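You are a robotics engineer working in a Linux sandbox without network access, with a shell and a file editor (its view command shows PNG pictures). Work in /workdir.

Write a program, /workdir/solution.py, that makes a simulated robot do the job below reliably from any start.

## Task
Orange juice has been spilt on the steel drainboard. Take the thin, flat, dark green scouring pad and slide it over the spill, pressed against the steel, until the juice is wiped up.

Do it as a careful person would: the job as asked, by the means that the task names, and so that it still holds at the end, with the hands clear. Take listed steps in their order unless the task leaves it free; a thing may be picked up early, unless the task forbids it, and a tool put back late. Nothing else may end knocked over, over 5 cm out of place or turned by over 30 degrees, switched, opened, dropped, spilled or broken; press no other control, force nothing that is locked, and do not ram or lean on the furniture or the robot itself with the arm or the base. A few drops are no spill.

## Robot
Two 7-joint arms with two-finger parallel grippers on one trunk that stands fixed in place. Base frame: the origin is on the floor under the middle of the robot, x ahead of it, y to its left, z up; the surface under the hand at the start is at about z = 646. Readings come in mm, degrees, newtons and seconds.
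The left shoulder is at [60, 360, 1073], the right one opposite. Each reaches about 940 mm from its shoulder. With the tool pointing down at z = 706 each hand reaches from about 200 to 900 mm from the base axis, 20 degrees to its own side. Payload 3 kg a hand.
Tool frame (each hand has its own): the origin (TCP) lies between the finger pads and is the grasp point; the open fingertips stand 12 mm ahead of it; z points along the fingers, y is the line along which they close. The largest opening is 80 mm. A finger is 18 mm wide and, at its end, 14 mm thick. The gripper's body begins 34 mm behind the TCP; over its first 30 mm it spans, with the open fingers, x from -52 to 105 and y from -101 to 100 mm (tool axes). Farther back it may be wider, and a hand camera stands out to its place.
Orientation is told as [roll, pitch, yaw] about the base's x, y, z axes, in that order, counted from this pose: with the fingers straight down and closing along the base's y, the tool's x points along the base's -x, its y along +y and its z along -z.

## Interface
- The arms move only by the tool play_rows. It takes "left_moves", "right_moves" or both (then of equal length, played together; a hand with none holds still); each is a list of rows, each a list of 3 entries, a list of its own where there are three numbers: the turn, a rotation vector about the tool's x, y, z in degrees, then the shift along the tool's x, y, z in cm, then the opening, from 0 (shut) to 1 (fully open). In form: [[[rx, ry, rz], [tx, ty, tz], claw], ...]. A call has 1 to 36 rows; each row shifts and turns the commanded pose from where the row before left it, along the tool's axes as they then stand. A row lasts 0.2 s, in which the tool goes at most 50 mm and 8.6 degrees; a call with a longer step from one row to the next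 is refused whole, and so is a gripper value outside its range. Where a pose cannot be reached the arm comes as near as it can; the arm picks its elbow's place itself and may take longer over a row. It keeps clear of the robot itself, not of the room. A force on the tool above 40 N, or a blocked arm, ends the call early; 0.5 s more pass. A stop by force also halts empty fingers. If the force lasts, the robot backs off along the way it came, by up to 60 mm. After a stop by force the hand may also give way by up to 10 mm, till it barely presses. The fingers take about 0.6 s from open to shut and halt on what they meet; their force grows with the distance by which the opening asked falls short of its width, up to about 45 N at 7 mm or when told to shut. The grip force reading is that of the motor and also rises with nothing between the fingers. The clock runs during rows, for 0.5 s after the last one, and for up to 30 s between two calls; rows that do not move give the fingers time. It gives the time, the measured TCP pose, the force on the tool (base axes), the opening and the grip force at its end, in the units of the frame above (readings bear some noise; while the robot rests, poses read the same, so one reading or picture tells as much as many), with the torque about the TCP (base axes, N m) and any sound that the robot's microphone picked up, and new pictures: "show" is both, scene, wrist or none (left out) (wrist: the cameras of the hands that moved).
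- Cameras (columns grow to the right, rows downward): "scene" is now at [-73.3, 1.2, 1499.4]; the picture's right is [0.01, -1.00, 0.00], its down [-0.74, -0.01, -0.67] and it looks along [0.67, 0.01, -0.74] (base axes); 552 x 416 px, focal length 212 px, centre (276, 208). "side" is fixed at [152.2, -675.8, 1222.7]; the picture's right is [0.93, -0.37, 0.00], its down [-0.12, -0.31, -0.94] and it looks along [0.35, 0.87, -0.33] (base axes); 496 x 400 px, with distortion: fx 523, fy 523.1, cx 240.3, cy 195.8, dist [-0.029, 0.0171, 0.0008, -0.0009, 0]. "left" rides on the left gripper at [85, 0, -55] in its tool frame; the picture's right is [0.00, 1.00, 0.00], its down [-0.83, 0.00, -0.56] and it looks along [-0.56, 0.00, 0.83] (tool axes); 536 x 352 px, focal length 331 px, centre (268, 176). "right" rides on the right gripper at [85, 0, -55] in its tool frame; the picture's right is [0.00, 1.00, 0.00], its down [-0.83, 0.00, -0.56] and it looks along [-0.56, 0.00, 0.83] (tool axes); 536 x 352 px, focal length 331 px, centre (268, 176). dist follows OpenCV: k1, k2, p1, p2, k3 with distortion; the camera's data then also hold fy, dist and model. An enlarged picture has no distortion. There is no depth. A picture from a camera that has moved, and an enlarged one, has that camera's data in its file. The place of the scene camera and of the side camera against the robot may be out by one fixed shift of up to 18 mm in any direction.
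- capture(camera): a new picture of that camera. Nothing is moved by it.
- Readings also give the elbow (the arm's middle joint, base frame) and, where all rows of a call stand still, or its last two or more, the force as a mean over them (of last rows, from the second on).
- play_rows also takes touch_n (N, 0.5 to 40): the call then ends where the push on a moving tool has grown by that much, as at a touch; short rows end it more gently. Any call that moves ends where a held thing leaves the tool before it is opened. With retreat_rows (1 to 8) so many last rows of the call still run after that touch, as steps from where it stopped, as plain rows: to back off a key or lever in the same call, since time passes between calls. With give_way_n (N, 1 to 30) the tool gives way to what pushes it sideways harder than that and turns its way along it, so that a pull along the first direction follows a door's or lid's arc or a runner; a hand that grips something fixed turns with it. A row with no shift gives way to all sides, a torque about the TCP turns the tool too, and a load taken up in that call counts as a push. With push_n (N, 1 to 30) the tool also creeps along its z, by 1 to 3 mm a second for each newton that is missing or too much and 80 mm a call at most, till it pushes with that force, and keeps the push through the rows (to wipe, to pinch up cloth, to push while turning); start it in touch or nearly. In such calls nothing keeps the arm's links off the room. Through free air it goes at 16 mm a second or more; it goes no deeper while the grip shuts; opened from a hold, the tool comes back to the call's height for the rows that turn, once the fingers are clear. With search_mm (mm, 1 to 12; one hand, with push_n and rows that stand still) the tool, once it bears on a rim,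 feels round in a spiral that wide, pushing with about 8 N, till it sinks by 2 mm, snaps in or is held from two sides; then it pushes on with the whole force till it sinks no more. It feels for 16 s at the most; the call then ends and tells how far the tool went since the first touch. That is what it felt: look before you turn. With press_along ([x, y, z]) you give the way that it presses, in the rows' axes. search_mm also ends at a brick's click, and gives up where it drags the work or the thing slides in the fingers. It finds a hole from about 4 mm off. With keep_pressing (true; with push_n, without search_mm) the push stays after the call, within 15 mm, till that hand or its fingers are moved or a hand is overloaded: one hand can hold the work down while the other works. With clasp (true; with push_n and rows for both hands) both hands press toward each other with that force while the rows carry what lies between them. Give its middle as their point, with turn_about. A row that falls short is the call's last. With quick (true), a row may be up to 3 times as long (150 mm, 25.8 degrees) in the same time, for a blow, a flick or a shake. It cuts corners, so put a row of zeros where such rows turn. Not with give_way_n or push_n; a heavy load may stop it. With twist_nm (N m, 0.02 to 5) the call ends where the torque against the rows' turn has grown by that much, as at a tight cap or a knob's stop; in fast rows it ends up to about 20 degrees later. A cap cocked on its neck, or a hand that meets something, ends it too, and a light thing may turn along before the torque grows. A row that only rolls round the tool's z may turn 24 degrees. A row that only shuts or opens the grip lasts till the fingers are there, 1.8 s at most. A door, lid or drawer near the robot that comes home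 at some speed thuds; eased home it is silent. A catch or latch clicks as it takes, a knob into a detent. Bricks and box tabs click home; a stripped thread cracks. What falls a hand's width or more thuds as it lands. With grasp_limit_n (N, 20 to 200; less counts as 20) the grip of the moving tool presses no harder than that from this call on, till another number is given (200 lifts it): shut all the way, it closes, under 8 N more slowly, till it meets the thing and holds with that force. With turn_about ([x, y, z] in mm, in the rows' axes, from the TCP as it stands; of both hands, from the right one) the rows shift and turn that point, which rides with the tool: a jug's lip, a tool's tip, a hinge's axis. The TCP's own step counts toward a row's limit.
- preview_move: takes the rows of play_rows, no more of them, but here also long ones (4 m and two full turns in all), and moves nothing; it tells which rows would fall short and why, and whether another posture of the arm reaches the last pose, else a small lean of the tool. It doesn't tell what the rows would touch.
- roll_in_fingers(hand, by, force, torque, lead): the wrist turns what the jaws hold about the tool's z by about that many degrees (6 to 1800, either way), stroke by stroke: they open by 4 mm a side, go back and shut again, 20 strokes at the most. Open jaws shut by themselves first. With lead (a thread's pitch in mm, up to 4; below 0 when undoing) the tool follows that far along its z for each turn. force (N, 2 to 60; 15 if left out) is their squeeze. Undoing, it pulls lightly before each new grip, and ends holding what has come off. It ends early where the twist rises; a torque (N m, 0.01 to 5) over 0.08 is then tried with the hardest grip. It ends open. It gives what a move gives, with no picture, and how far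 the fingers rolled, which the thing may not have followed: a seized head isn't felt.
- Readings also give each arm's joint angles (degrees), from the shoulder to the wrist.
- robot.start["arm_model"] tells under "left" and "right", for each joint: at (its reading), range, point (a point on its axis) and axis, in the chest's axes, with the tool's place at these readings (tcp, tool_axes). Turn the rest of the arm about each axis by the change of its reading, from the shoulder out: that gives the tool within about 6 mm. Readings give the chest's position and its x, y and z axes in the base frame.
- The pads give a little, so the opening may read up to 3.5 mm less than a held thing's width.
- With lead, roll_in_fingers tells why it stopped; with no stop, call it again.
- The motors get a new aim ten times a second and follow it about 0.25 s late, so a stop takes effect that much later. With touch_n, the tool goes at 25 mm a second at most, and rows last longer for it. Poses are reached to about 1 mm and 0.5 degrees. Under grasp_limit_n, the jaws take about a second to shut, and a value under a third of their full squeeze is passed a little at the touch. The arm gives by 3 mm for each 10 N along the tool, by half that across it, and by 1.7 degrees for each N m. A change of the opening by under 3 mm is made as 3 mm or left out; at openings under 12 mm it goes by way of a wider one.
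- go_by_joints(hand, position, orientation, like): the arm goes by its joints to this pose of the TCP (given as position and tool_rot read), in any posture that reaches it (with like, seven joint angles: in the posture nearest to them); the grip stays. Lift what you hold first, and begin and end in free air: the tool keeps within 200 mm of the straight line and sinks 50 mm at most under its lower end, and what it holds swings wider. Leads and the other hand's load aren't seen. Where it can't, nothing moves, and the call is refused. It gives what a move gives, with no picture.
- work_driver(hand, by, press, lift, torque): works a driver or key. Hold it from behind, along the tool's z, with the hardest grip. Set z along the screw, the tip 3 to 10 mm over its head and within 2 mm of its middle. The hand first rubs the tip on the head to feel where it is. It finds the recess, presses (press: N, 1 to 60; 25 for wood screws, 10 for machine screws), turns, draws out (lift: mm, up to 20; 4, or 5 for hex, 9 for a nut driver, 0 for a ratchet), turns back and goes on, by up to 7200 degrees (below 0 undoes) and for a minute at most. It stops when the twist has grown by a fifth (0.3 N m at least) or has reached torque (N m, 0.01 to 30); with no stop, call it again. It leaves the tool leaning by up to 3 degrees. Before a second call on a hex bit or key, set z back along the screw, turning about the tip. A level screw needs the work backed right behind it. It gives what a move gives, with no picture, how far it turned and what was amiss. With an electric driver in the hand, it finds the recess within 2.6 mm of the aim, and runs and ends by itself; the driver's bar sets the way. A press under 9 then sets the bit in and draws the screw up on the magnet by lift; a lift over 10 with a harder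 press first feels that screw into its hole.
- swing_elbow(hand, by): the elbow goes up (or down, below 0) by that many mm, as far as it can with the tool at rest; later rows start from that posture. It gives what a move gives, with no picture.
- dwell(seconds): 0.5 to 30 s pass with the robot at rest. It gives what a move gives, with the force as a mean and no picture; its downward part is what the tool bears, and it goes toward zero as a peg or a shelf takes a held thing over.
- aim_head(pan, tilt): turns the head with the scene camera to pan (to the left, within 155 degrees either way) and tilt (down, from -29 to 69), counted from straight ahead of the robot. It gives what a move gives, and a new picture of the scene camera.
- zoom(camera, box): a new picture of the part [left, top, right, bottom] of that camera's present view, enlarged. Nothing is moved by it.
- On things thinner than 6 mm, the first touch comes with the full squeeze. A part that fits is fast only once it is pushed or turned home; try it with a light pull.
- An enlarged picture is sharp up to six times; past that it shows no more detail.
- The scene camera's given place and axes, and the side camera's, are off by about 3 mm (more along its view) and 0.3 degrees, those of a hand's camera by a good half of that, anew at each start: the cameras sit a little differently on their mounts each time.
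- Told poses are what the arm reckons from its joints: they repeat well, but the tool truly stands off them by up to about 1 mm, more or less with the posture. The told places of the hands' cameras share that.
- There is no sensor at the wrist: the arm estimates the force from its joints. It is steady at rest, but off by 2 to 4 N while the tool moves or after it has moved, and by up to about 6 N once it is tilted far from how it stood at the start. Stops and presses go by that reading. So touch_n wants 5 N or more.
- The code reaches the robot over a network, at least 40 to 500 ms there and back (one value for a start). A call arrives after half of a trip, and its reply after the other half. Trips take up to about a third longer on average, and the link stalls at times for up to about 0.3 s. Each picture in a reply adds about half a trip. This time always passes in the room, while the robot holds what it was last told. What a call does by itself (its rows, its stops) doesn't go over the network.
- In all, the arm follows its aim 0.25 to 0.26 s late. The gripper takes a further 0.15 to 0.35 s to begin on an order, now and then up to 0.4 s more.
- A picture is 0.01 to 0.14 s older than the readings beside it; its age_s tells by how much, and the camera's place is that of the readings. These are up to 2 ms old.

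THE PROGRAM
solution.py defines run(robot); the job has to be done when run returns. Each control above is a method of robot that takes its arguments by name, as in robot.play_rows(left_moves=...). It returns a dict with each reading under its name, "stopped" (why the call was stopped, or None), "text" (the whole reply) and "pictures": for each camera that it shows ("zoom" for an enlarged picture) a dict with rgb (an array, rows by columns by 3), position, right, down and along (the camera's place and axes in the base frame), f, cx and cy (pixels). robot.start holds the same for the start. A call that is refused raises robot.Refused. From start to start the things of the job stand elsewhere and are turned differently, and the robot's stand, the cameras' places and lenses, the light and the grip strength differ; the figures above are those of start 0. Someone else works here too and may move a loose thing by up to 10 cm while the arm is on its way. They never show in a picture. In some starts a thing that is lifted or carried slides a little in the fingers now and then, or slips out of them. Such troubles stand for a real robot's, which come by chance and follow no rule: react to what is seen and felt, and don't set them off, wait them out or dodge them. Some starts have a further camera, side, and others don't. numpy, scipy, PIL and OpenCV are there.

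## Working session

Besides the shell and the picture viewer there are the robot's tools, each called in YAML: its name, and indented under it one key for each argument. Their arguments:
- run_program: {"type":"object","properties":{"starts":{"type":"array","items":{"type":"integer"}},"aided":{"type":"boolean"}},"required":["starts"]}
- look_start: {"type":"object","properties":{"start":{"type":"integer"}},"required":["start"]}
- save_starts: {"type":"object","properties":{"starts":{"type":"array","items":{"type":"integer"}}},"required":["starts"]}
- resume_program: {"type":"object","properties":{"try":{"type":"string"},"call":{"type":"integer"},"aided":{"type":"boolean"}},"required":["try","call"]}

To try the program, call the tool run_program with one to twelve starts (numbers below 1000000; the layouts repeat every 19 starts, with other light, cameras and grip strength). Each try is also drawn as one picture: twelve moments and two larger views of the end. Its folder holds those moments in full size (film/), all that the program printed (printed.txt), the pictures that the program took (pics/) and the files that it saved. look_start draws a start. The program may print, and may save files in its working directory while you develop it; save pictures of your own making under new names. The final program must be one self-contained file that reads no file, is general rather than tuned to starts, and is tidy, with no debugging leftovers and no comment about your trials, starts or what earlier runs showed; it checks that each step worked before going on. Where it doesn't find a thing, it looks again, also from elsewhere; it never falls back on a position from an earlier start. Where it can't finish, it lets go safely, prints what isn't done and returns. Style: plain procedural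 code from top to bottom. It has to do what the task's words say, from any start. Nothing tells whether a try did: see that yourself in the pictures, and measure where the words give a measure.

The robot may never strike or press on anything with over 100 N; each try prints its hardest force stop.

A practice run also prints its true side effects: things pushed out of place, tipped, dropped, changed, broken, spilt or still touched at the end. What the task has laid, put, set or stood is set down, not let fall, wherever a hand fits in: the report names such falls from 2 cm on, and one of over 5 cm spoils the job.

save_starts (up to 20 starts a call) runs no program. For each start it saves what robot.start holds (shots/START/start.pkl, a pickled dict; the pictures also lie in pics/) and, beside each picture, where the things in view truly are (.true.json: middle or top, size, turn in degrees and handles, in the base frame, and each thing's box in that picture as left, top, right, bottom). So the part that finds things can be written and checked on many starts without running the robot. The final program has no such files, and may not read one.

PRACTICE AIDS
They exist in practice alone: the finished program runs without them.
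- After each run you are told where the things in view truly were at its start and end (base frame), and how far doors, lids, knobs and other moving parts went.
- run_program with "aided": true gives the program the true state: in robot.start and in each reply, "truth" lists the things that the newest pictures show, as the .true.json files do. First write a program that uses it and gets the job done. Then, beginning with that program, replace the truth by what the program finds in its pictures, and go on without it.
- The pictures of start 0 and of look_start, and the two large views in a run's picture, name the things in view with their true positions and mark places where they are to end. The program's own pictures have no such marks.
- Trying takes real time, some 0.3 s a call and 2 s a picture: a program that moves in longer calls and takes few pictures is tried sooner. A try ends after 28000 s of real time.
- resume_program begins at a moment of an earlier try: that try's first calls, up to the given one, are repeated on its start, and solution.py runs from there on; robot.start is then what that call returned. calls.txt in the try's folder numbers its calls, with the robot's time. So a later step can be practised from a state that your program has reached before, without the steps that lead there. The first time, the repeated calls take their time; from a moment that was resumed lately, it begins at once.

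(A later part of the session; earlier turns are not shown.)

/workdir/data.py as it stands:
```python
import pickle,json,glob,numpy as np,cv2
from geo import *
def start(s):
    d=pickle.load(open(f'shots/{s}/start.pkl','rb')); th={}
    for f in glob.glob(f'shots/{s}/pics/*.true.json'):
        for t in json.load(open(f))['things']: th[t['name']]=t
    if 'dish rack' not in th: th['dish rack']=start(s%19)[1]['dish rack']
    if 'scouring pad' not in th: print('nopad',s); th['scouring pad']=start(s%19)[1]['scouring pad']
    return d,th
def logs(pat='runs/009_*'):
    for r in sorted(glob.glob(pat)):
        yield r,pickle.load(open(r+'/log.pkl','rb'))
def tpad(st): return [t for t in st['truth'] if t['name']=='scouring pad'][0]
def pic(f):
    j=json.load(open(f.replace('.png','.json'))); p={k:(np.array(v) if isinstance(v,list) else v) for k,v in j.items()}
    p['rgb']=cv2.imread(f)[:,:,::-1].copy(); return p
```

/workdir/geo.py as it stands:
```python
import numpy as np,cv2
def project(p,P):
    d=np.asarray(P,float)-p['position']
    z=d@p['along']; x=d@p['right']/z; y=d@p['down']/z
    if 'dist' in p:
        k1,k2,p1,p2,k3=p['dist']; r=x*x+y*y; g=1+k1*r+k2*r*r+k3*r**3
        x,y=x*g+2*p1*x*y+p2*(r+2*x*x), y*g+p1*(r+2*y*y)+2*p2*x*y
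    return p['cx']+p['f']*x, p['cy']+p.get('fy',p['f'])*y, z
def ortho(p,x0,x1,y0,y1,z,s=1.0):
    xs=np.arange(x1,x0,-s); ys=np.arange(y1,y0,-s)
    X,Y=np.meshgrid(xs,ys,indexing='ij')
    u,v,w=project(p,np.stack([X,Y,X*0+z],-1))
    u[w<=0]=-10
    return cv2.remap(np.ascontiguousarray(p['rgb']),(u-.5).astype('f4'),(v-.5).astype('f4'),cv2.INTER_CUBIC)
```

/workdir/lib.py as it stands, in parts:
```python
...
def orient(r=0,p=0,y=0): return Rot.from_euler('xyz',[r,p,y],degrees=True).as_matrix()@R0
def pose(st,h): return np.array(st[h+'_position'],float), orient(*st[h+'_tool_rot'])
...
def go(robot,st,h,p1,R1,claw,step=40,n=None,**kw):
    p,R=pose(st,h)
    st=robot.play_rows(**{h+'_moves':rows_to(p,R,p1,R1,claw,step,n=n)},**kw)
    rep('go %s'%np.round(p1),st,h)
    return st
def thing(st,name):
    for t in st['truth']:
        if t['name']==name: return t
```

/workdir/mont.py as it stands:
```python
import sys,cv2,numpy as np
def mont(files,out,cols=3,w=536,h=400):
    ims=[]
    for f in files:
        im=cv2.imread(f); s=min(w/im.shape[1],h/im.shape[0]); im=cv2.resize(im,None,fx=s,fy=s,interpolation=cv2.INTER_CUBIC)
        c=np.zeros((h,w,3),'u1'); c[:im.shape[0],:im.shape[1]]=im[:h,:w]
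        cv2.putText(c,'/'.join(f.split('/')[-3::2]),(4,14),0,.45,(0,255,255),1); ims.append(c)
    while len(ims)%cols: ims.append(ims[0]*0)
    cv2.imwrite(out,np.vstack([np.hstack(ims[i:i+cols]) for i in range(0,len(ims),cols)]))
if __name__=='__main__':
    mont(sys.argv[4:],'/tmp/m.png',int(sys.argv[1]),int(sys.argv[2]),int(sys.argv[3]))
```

View /tmp/o.png

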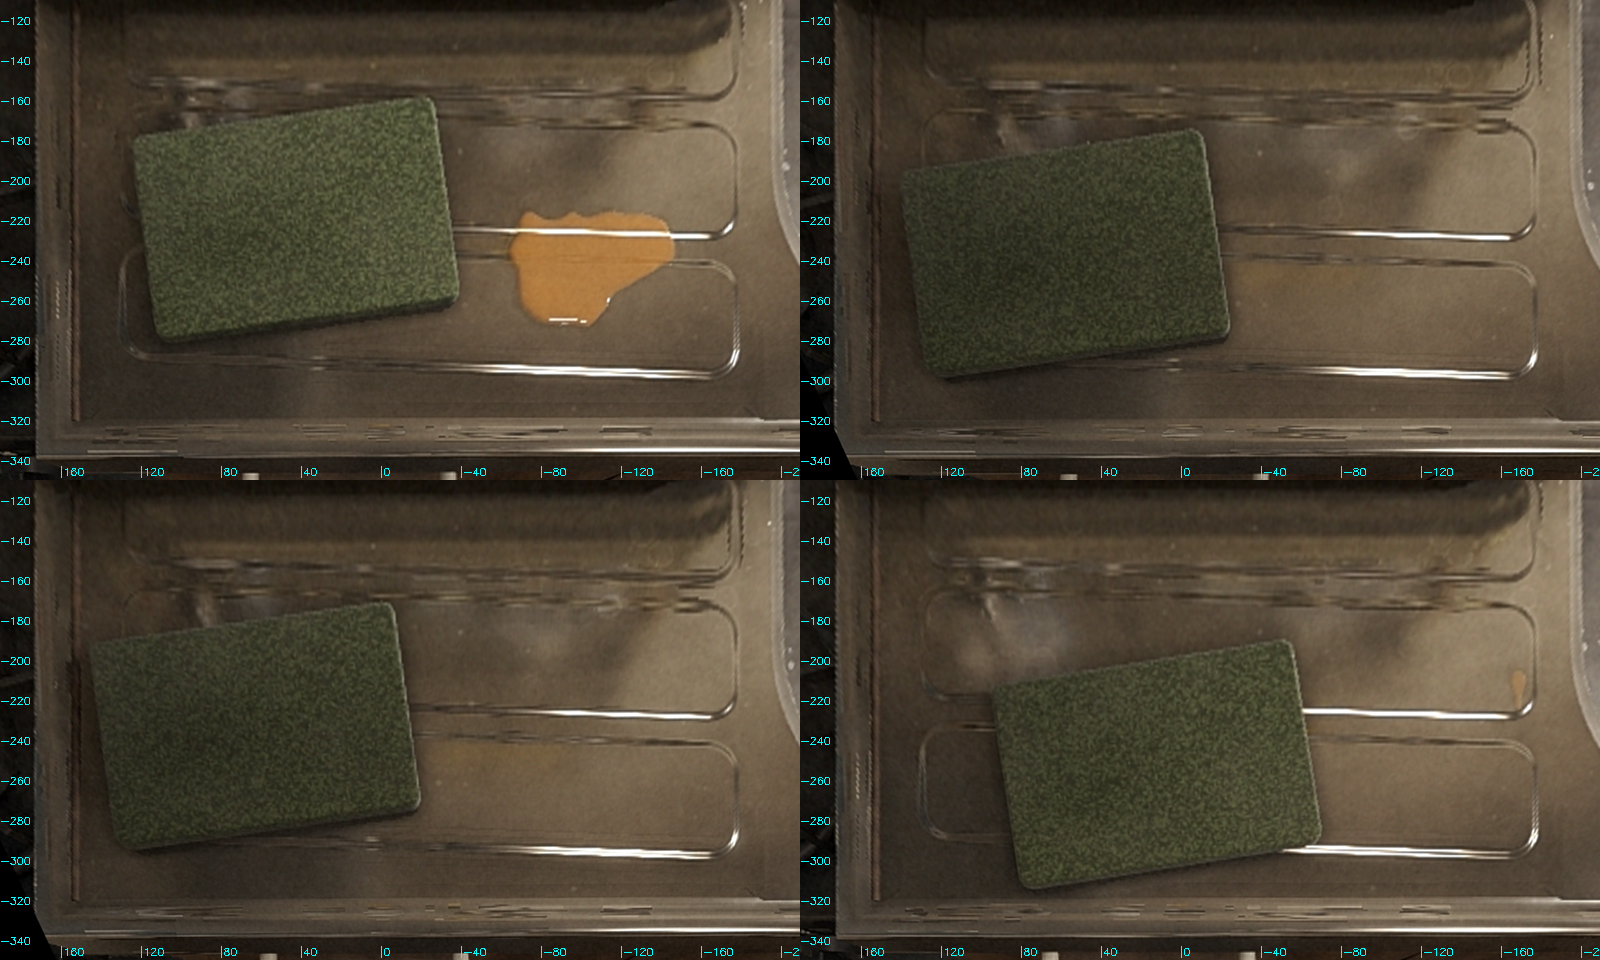

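```bash
cd /workdir; cat geo.py > exp6.py; cat >> exp6.py <<'E'
def run(robot):
    global rep
    st=robot.start
    pad=thing(st,'scouring pad'); rack=np.array(thing(st,'dish rack')['centre'])
    rep=lambda *a:None
    st=go(robot,st,'right',[400,-200,1080],orient(),1)
    st=go(robot,st,'right',[500,-560,1120],orient(),1)
    p,R=pose(st,'left')
    st=go(robot,st,'left',[rack[0]-310,p[1],1050],orient(),1)
    claw,F,v=.7,8,1
    c=np.array(thing(st,'scouring pad')['centre'])
    st=go(robot,st,'left',[c[0],c[1],835],orient(),claw)
    st=go(robot,st,'left',[c[0],c[1],810],orient(),claw,step=2,touch_n=5)
    st=robot.play_rows(left_moves=[[[0,0,0],[0,0,0],claw]]*6,push_n=F)
    u,w,_=project(robot.start['pictures']['side'],[rack[0]-240,rack[1]-110,800])
    box=[int(u-70),int(w-50),int(u+70),int(w+50)]
    def sl(d,n):
        st=robot.play_rows(left_moves=[[[0,0,0],[-d[0]*v/10,d[1]*v/10,0],claw]]*n,push_n=F)
        print(st['clock'],thing(st,'scouring pad') and np.array(thing(st,'scouring pad')['centre'])-rack,st['stopped'])
        robot.zoom(camera='side',box=box)
        return st
    st=sl([-1,0],18)
    for i in range(10): st=sl([0,-1],15)
    for i in range(4): st=sl([0,1],36)
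    p,R=pose(st,'left')
    st=go(robot,st,'left',p+[0,0,20],orient(),claw,step=10)
    st=go(robot,st,'left',[rack[0]-310,rack[1]-30,1000],orient(),1,show='wrist')
    st=go(robot,st,'left',[rack[0]-240,rack[1]-100,1000],orient(),1,show='wrist')
    st=go(robot,st,'left',[rack[0]-340,rack[1]-100,940],orient(),1,show='wrist')
E
cat lib.py exp6.py > solution.py
```

```text
(no output)
```

run_program:
  starts: [5]
  aided: true

```text
start 5: the program ran to its end; ended at 94 s after 40 calls; force stops 0; side effects: none; picture: runs/010_start5/film.png
truly, at the start (base frame, mm): scouring pad middle [498.0, 74.0, 805.0], turned 98.0 degrees; vacuum flask middle [673.0, 160.0, 967.0], turned 153.0 degrees; cup peg middle [592.0, 148.0, 886.0], turned -90.0 degrees; food tub middle [740.0, 131.0, 898.0], turned -90.0 degrees; heater spout middle [770.0, -267.0, 940.0], turned to 0.0 degrees (shut 0.0, open 16.0); flask cap middle [680.0, 103.0, 849.0], turned -90.0 degrees; hot water lever middle [782.0, -202.0, 1171.0], turned to 0.0 degrees (shut 0.0, open 80.0); small bowl middle [649.0, -72.0, 901.0], turned -91.0 degrees; bottle brush middle [801.0, 192.0, 914.0], turned -22.0 degrees; deep plate middle [711.0, -45.0, 941.0], turned -86.0 degrees; water temperature dial middle [787.0, -92.0, 1160.0], turned to -15.0 degrees (shut -55.0, open 55.0); drip tray spout middle [702.0, -159.0, 805.0], turned to -0.0 degrees (shut -30.0, open 30.0); lid middle [826.0, -202.0, 928.0], turned -70.0 degrees; deep plate middle [750.0, -44.0, 943.0], turned -87.0 degrees; dish rack middle [720.0, 32.0, 903.0], turned -90.0 degrees; spray trigger middle [900.0, 251.0, 1056.0], turned to -0.0 degrees (shut 0.0, open 24.0)
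truly, at the end (base frame, mm): scouring pad middle [488.0, -33.0, 805.0], turned 101.0 degrees; small bowl middle [649.0, -72.0, 901.0], turned -91.0 degrees; cup peg middle [592.0, 148.0, 886.0], turned -90.0 degrees; deep plate middle [711.0, -45.0, 941.0], turned -86.0 degrees; top sink drawer middle [564.0, 30.0, 666.0], slid to 0.0 (shut 0.0, open 340.0); dish rack middle [720.0, 32.0, 903.0], turned -90.0 degrees; flask cap middle [680.0, 103.0, 849.0], turned -90.0 degrees; drip tray spout middle [702.0, -159.0, 805.0], turned to -0.0 degrees (shut -30.0, open 30.0); deep plate middle [750.0, -44.0, 943.0], turned -87.0 degrees; drip tray middle [710.0, 31.0, 817.0], turned -90.0 degrees; cold water lever middle [860.0, -570.0, 1046.0], turned to 0.0 degrees (shut 0.0, open 80.0); vacuum flask middle [673.0, 160.0, 967.0], turned 153.0 degrees; soap dispenser pump middle [764.0, -827.0, 958.0], slid to -0.0 (shut 0.0, open 13.0); sponge middle [520.0, -835.0, 816.0]; food tub middle [740.0, 131.0, 898.0], turned -90.0 degrees; water stop valve middle [872.0, -380.0, 1055.0], turned to 90.0 degrees (shut 0.0, open 90.0)
truly, parts that move: heater spout turns from 0 (shut) to 16 (open) degrees: 0 at the start, 0 to 0 on the way, 0 at the end; hot water lever turns from 0 (shut) to 80 (open) degrees: 0 at the start, 0 to 0 on the way, 0 at the end; water temperature dial turns from -55 (shut) to 55 (open) degrees: -15 at the start, -15 to -15 on the way, -15 at the end; drip tray spout turns from -30 (shut) to 30 (open) degrees: -0 at the start, -0 to -0 on the way, -0 at the end; spray trigger turns from 0 (shut) to 24 (open) degrees: -0 at the start, -0 to -0 on the way, -0 at the end; right burner knob turns from 0 (shut) to 150 (open) degrees: 0 at the start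, 0 to 0 on the way, 0 at the end; top sink drawer slides from 0 (shut) to 340 (open) mm: 0 at the start, 0 to 0 on the way, 0 at the end; middle sink drawer slides from 0 (shut) to 340 (open) mm: 0 at the start, 0 to 0 on the way, 0 at the end
17.1 [-229.  -57. -100.] None
20.9 [-231.  -71. -100.] None
24.8 [-231.  -86. -100.] None
28.7 [-231. -101. -100.] None
32.5 [-231. -115. -100.] None
36.4 [-231. -130. -100.] None
40.3 [-231. -145. -100.] None
44.2 [-231. -160. -100.] None
48.0 [-231. -175. -100.] None
51.9 [-231. -190. -100.] None
55.8 [-231. -205. -100.] None
63.8 [-232. -173. -100.] None
72.2 [-232. -136. -100.] None
80.2 [-231. -102. -100.] None
88.3 [-231.  -66. -100.] None
```

```bash
cd /workdir; R=$(ls -d runs/* | tail -1); python3 mont.py 4 400 286 $R/pics/*zoom*.png $(ls $R/pics/*_left.png | tail -3)
```

```text
(no output)
```

View /tmp/m.png

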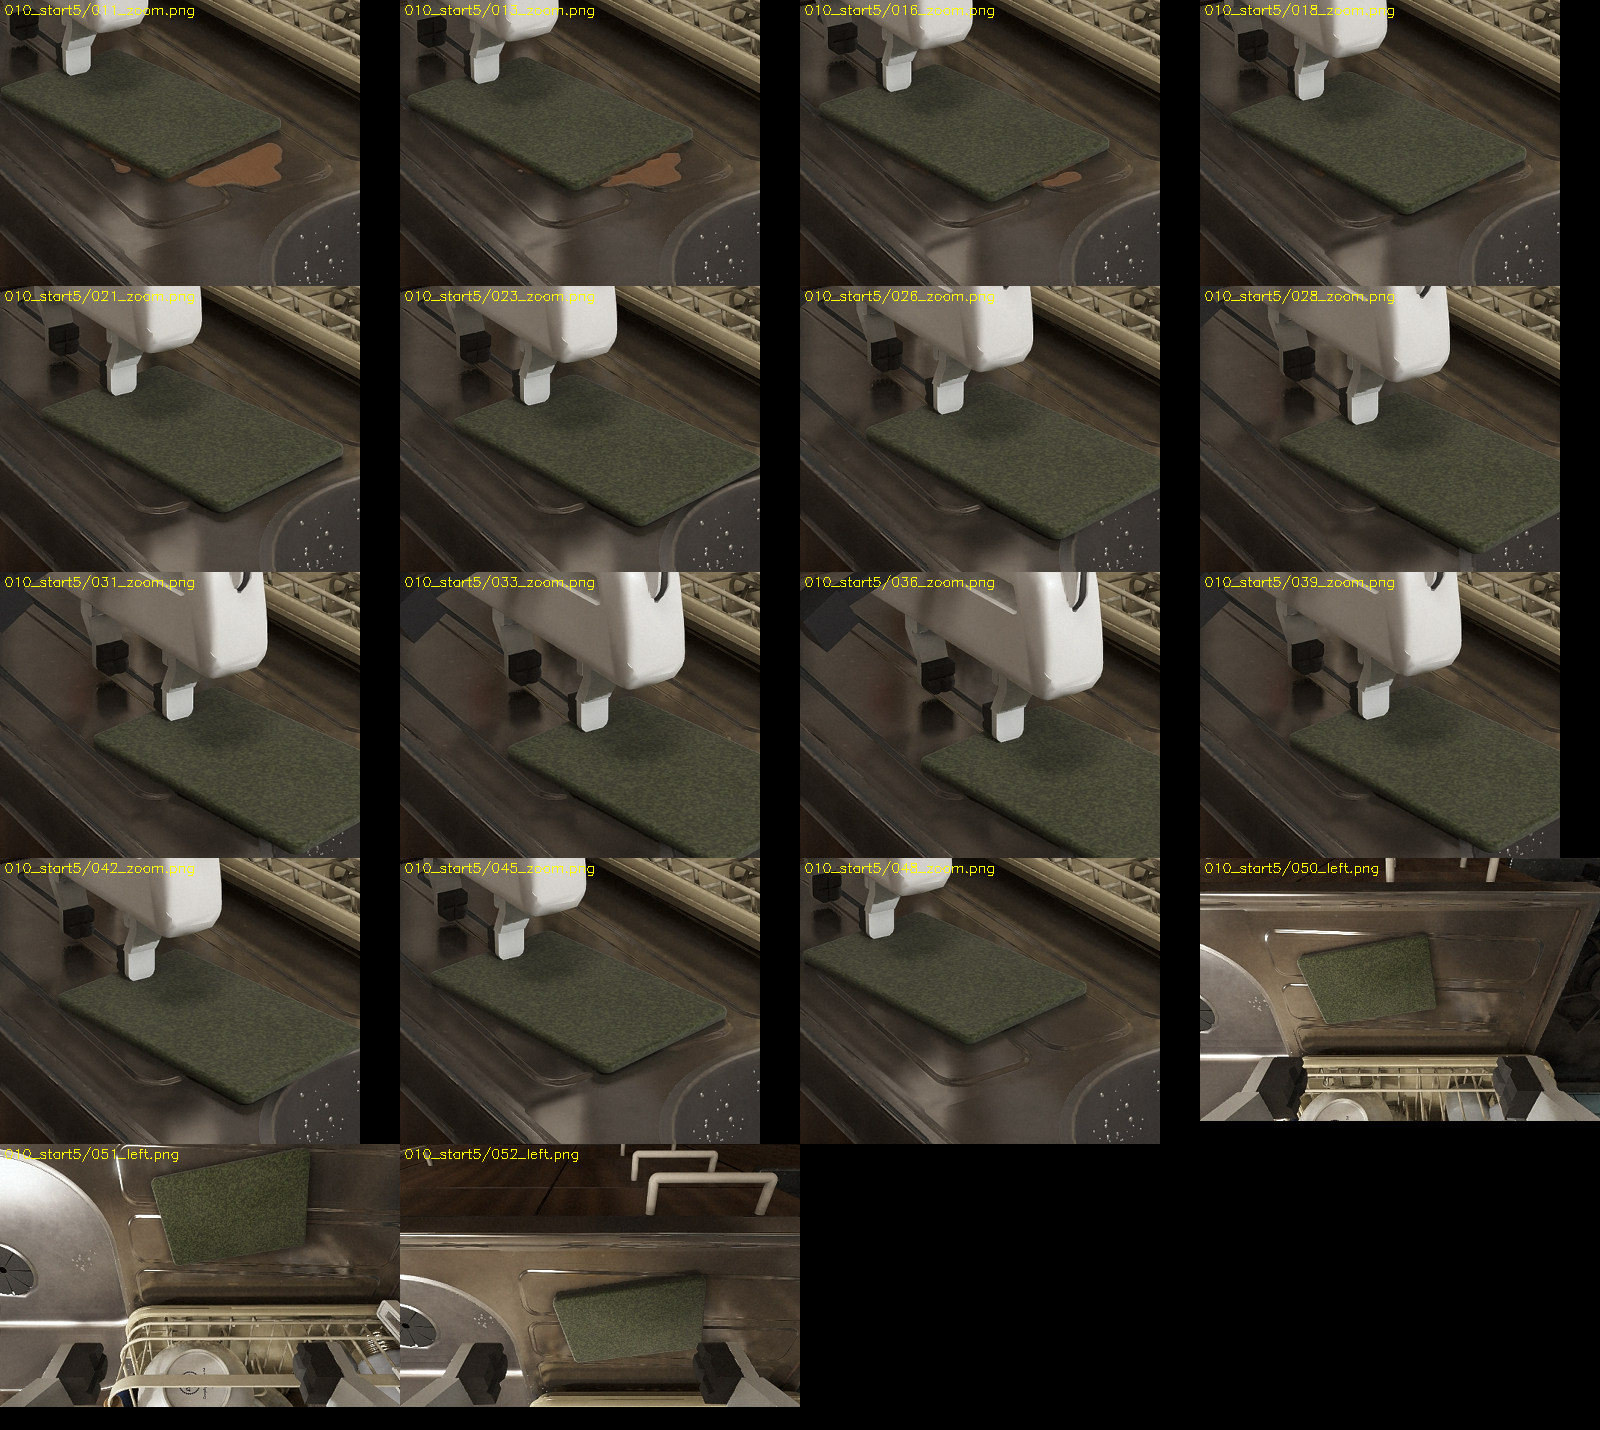

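```bash
cd /workdir; cat > vis.py <<'E'
"""Wipe spilt orange juice off the drainboard with the dark green scouring pad.

The pad is wider than the jaws open, so the left hand takes it as a flat hand
would: both fingertips press it on to the steel and slide it. The head camera
finds the juice, the wrist camera finds the pad and watches it while it slides.

Lengths are in mm, angles in degrees and forces in N, all in the base frame.
A pad's pose is [x, y, yaw], with yaw the heading of its long side.
"""

import cv2
import numpy as np
from scipy import ndimage
from scipy.spatial.transform import Rotation

PAD_HALF = np.array([75.0, 50.0])   # half the pad's length and width
PAD_THICKNESS = 9.0
WORKTOP = 800.0                     # rough height for first looks; then seen and felt
REACH_BOX = (250.0, 750.0, -500.0, 500.0)   # x from, x to, y from, y to

DOWN = np.diag([-1.0, 1.0, -1.0])   # tool axes with the fingers straight down
TIP = 12.0                          # the fingertips stand this far ahead of the TCP
OPENING = 0.4                       # two fingertips a little apart keep the pad from turning
TIP_HALF = np.array([9.0, 30.0])    # half the patch that both fingertips span


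# ---------------------------------------------------------------- pictures

def project(picture, points):
    """Pixel column and row of base-frame points; far outside for those behind the camera."""
    rays = np.asarray(points, float) - picture["position"]
    depth = np.maximum(rays @ picture["along"], 1e-3)
    return (picture["cx"] - 0.5 + picture["f"] * (rays @ picture["right"]) / depth,
            picture["cy"] - 0.5 + picture["f"] * (rays @ picture["down"]) / depth)


def plan_view(picture, box, height, cell):
    """The picture as seen from above on a level plane: places, colours, and what is in view."""
    places = np.stack(np.meshgrid(np.arange(box[0], box[1], cell),
                                  np.arange(box[2], box[3], cell), indexing="ij"), -1)
    columns, rows = project(picture, np.dstack([places, np.full(places.shape[:2], height)]))
    columns, rows = columns.astype(np.float32), rows.astype(np.float32)
    middle = np.append(places.mean((0, 1)), height)
    pixels_per_cell = cell * picture["f"] / np.linalg.norm(middle - picture["position"])
    rgb = cv2.GaussianBlur(picture["rgb"].astype(np.float32), (0, 0), max(0.6, pixels_per_cell / 2))
    free = picture.get("free", np.ones(rgb.shape[:2], np.uint8))
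    return (places, cv2.remap(rgb, columns, rows, cv2.INTER_LINEAR, borderMode=cv2.BORDER_REPLICATE),
            cv2.remap(free, columns, rows, cv2.INTER_NEAREST) > 0)


def wrist_picture(reply):
    """The left wrist's picture, with a mask of what its own fingers leave free."""
    picture = dict(reply["pictures"]["left"])
    position, axes = tool_pose(reply, "left")
    gap = reply["left_grip_width"] / 2
    picture["free"] = np.ones(picture["rgb"].shape[:2], np.uint8)
    for side in (-1, 1):
        corners = [[x, side * (gap + y), z] for x in (-13, 13)
                   for y, z in ((-2, TIP), (17, TIP), (-2, -34), (32, -34))]
        pixels = np.column_stack(project(picture, position + np.array(corners) @ axes.T))
        cv2.fillConvexPoly(picture["free"], cv2.convexHull(pixels.round().astype(np.int32)), 0)
    return picture


def box_around(points, x_margin, y_margin):
    points = np.atleast_2d(points)
    low, high = points.min(0), points.max(0)
    return low[0] - x_margin, high[0] + x_margin, low[1] - y_margin, high[1] + y_margin


def depth_under(pad, points):
    """How far inside the pad's outline the points lie; negative outside."""
    cos, sin = np.cos(np.radians(pad[2])), np.sin(np.radians(pad[2]))
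    local = (points - pad[:2]) @ np.array([[cos, -sin], [sin, cos]])
    return (PAD_HALF - np.abs(local)).min(-1)


def greenness(rgb):
    """About zero for steel, juice and all that is grey; above 0.1 for the pad."""
    red, green, blue = np.moveaxis(np.log(rgb + 8.0), -1, 0)
    return np.minimum(green - 0.65 * red - 0.35 * blue, green - blue)


def match_pad(picture, box, top, cell, yaws, level=None, expected=None):
    """Fit the pad's outline to the green in the picture.

    Where an edge is out of view, the fit stays at the expected pose. Returns the
    pose, how well it agrees with the picture (0 to 1), the greenness that parts
    pad from steel, and the green area over the pad's.
    """
    places, rgb, seen = plan_view(picture, box, top - PAD_THICKNESS / 4, cell)
    if not seen.any():
        return None, 0.0, level, 0.0
    green = greenness(rgb)
    if level is None:
        level = np.median(green[seen]) + 0.055
    votes = np.where(seen, np.clip((green - level) / 0.03, -1, 1), 0).astype(np.float32)
    reach = np.ceil(np.hypot(*PAD_HALF) / cell)
    offsets = cell * np.moveaxis(np.mgrid[-reach:reach + 1, -reach:reach + 1], 0, -1)
    best, pad = -np.inf, None
    for yaw in yaws:
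        outline = np.clip(depth_under(np.array([0, 0, yaw]), offsets) / (3 * cell) + 0.5, 0, 1)
        score = cell ** 2 * cv2.filter2D(votes, -1, outline, borderType=cv2.BORDER_CONSTANT)
        if expected is not None:
            score = score - 4 * np.linalg.norm(places - expected[:2], axis=-1) - 6 * abs(yaw - expected[2])
        index = np.unravel_index(score.argmax(), score.shape)
        if score[index] > best:
            best, pad = score[index], np.append(places[index], yaw)
    depth = depth_under(pad, places)
    inside, found = seen & (depth > 0), (votes > 0) & (depth > -20)
    agreement = (inside & found).sum() / max((inside | found).sum(), 1500 / cell ** 2)
    return pad, agreement, level, found.sum() * cell ** 2 / (4 * PAD_HALF.prod())


def find_pad(picture, box, top):
    """Search a box for the pad at any heading; returns as match_pad does."""
    pad, agreement, level, area = match_pad(picture, box, top, 4.0, np.arange(0, 180, 10))
    if agreement < 0.5:
        return pad, agreement, level, area
    return match_pad(picture, box_around(pad[:2], 115, 115), top, 1.5, pad[2] + np.arange(-8, 9), level)


def find_juice(picture, box, height, pad, contrast=None):
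    """Places, 2 mm apart, where the steel is orange, and how strongly the juice stands out."""
    places, rgb, seen = plan_view(picture, box, height, 2.0)
    seen &= depth_under(pad, places) < 0
    hue, saturation, _ = np.moveaxis(cv2.cvtColor(rgb / 255, cv2.COLOR_RGB2HSV), -1, 0)
    warmth = rgb[..., 0] - rgb[..., 2]
    excess = warmth - cv2.medianBlur(warmth.clip(0, 255).astype(np.uint8), 71)
    orange = seen & (hue > 15) & (hue < 42) & (saturation > 0.38)
    if contrast is None:
        contrast = ndimage.uniform_filter(np.where(orange, excess, 0), 9).max()
    if contrast < 25:
        return np.empty((0, 2)), contrast
    labels, count = ndimage.label(orange & (excess > 0.4 * contrast))
    blobs = np.arange(1, count + 1)
    strong = ndimage.sum(excess > 0.55 * contrast, labels, blobs) >= 3
    return places[np.isin(labels, blobs[strong])], contrast


def tool_pose(reply, hand):
    turn = Rotation.from_euler("xyz", reply[hand + "_tool_rot"], degrees=True)
    return np.array(reply[hand + "_position"], float), turn.as_matrix() @ DOWN
E
cat > tv.py <<'E'
from data import *
import vis,time,sys
np.set_printoptions(suppress=True,precision=2,linewidth=200)
def err(pad,t): return np.r_[pad[:2]-t['centre'][:2],(pad[2]-t['yaw']+90)%180-90]
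A=[]
for s in range(79):
    d,th=start(s); p=d['pictures']['scene']; k=np.array(th['dish rack']['centre'])
    t=time.time()
    pad,ag,lv,ar=vis.find_pad(p,vis.REACH_BOX,809)
    j,c=vis.find_juice(p,vis.box_around(pad[:2],120,320),800,pad)
    e=err(pad,th['scouring pad'])
    jj=j-k[:2]-e[:2]
    A.append(np.r_[e,ag,lv,ar,c,len(j)*4,jj.min(0),jj.max(0),time.time()-t])
    if ag<.8 or abs(e[:2]).max()>30 or np.ptp(j,axis=0).max()>95: print(s,A[-1])
print(np.percentile(A,[0,5,50,95,100],axis=0))
for r,L in logs():
    out=[]
    for i,st in enumerate(L):
        p=vis.wrist_picture(st); t=tpad(st); k=st['rack']
        if i<2:
            pad,ag,lv,ar=vis.find_pad(p,vis.box_around(k[:2]+[-240,0],130,260),809)
            out.append('%s %.2f %.2f %.2f'%(err(pad,t).round(),ag,lv,ar))
        else:
            ex=np.r_[t['centre'][:2],t['yaw']]+[4,-6,2]
            pad,ag,_,ar=vis.match_pad(p,vis.box_around(ex[:2],125,125),809 if i<4 else 808,1.5,ex[2]+np.arange(-8,9,2),lv,ex)
            out.append('%s %.2f'%(err(pad,t).round(),ag))
    print(r[14:],' | '.join(out))
E
python3 tv.py
```

```text
[[ -21.    -15.5    -1.      0.88    0.01    1.01   53.69 3164.   -272.   -146.   -218.    -67.      0.1 ]
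 [ -16.05  -12.55   -1.      0.89    0.01    1.03   58.56 3363.6  -272.   -145.   -216.    -66.      0.1 ]
 [  -7.5     1.      0.      0.93    0.03    1.07   74.14 3476.   -270.   -143.   -214.    -64.      0.11]
 [   3.55   11.2     1.      0.95    0.05    1.11   82.89 3604.4  -268.   -141.   -212.    -62.      0.12]
 [   8.     13.5     1.      0.97    0.06    1.13  101.65 3624.   -267.   -140.   -211.    -61.      0.12]]
0 [-0.  0.  0.] 0.97 0.04 1.03 | [-0. -1.  0.] 0.97 0.04 1.03 | [-1. -0.  0.] 0.96 | [-1.  1.  0.] 0.97 | [-1. -0.  0.] 0.97
1 [ 1. -0.  0.] 0.98 0.08 1.01 | [1. 0. 0.] 0.98 0.08 1.01 | [2. 1. 0.] 0.97 | [ 2. -0.  0.] 0.97 | [ 2. -0.  0.] 0.87
10 [-2.  0.  0.] 0.94 0.05 1.06 | [-2.  0.  0.] 0.93 0.05 1.07 | [-1. -0.  0.] 0.93 | [-2.  1.  2.] 0.93 | [-4.  1.  0.] 0.97
11 [-1. -0.  0.] 0.98 0.05 0.99 | [ 0. -0.  0.] 0.98 0.05 0.99 | [-1.  1.  0.] 0.98 | [-1.  1.  0.] 0.98 | [0. 1. 0.] 0.99
12 [-2. -3.  0.] 0.98 0.04 0.98 | [-2. -4.  0.] 0.98 0.04 0.99 | [-1. -2.  0.] 0.96 | [-6. -2.  0.] 0.95 | [ 0. -2.  0.] 0.96
13 [ 2. -1.  1.] 0.98 0.05 1.02 | [0. 0. 1.] 0.97 0.05 1.02 | [ 2. -0.  0.] 0.97 | [16. 24.  0.] 0.94 | [ 4. -0.  0.] 0.96
2 [-1. -0.  0.] 0.97 0.06 1.04 | [-1. -0.  0.] 0.97 0.05 1.03 | [-1. -0.  0.] 0.96 | [ 0. 34. -2.] 0.95 | [-1. -0.  0.] 0.98
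3 [-0.  2.  0.] 0.96 0.05 1.04 | [1. 2. 0.] 0.95 0.05 1.04 | [0. 2. 0.] 0.96 | [6. 8. 0.] 0.98 | [2. 2. 0.] 0.99
4 [0. 0. 0.] 0.98 0.03 1.01 | [-0.  0.  1.] 0.97 0.03 1.02 | [ 0. -0.  0.] 0.96 | [-1. -0.  0.] 0.96 | [-1.  1.  2.] 0.97
6 [ 1. -1.  0.] 0.98 0.04 1.02 | [ 2. -1.  0.] 0.97 0.03 1.03 | [ 2. -0.  0.] 0.97 | [ 2. -0.  0.] 0.97 | [ 0. -0.  0.] 0.99
7 [-0.  1. -1.] 0.98 0.02 1.02 | [-0. -0.  0.] 0.97 0.02 1.02 | [0. 1. 0.] 0.98 | [ 0. 12.  0.] 0.99 | [-2.  1.  0.] 0.99
8 [-2. -1.  0.] 0.96 0.06 1.02 | [-1. -1.  0.] 0.96 0.05 1.03 | [-1. -0.  0.] 0.96 | [-2. -0.  0.] 0.97 | [-4.  1.  0.] 0.97
```

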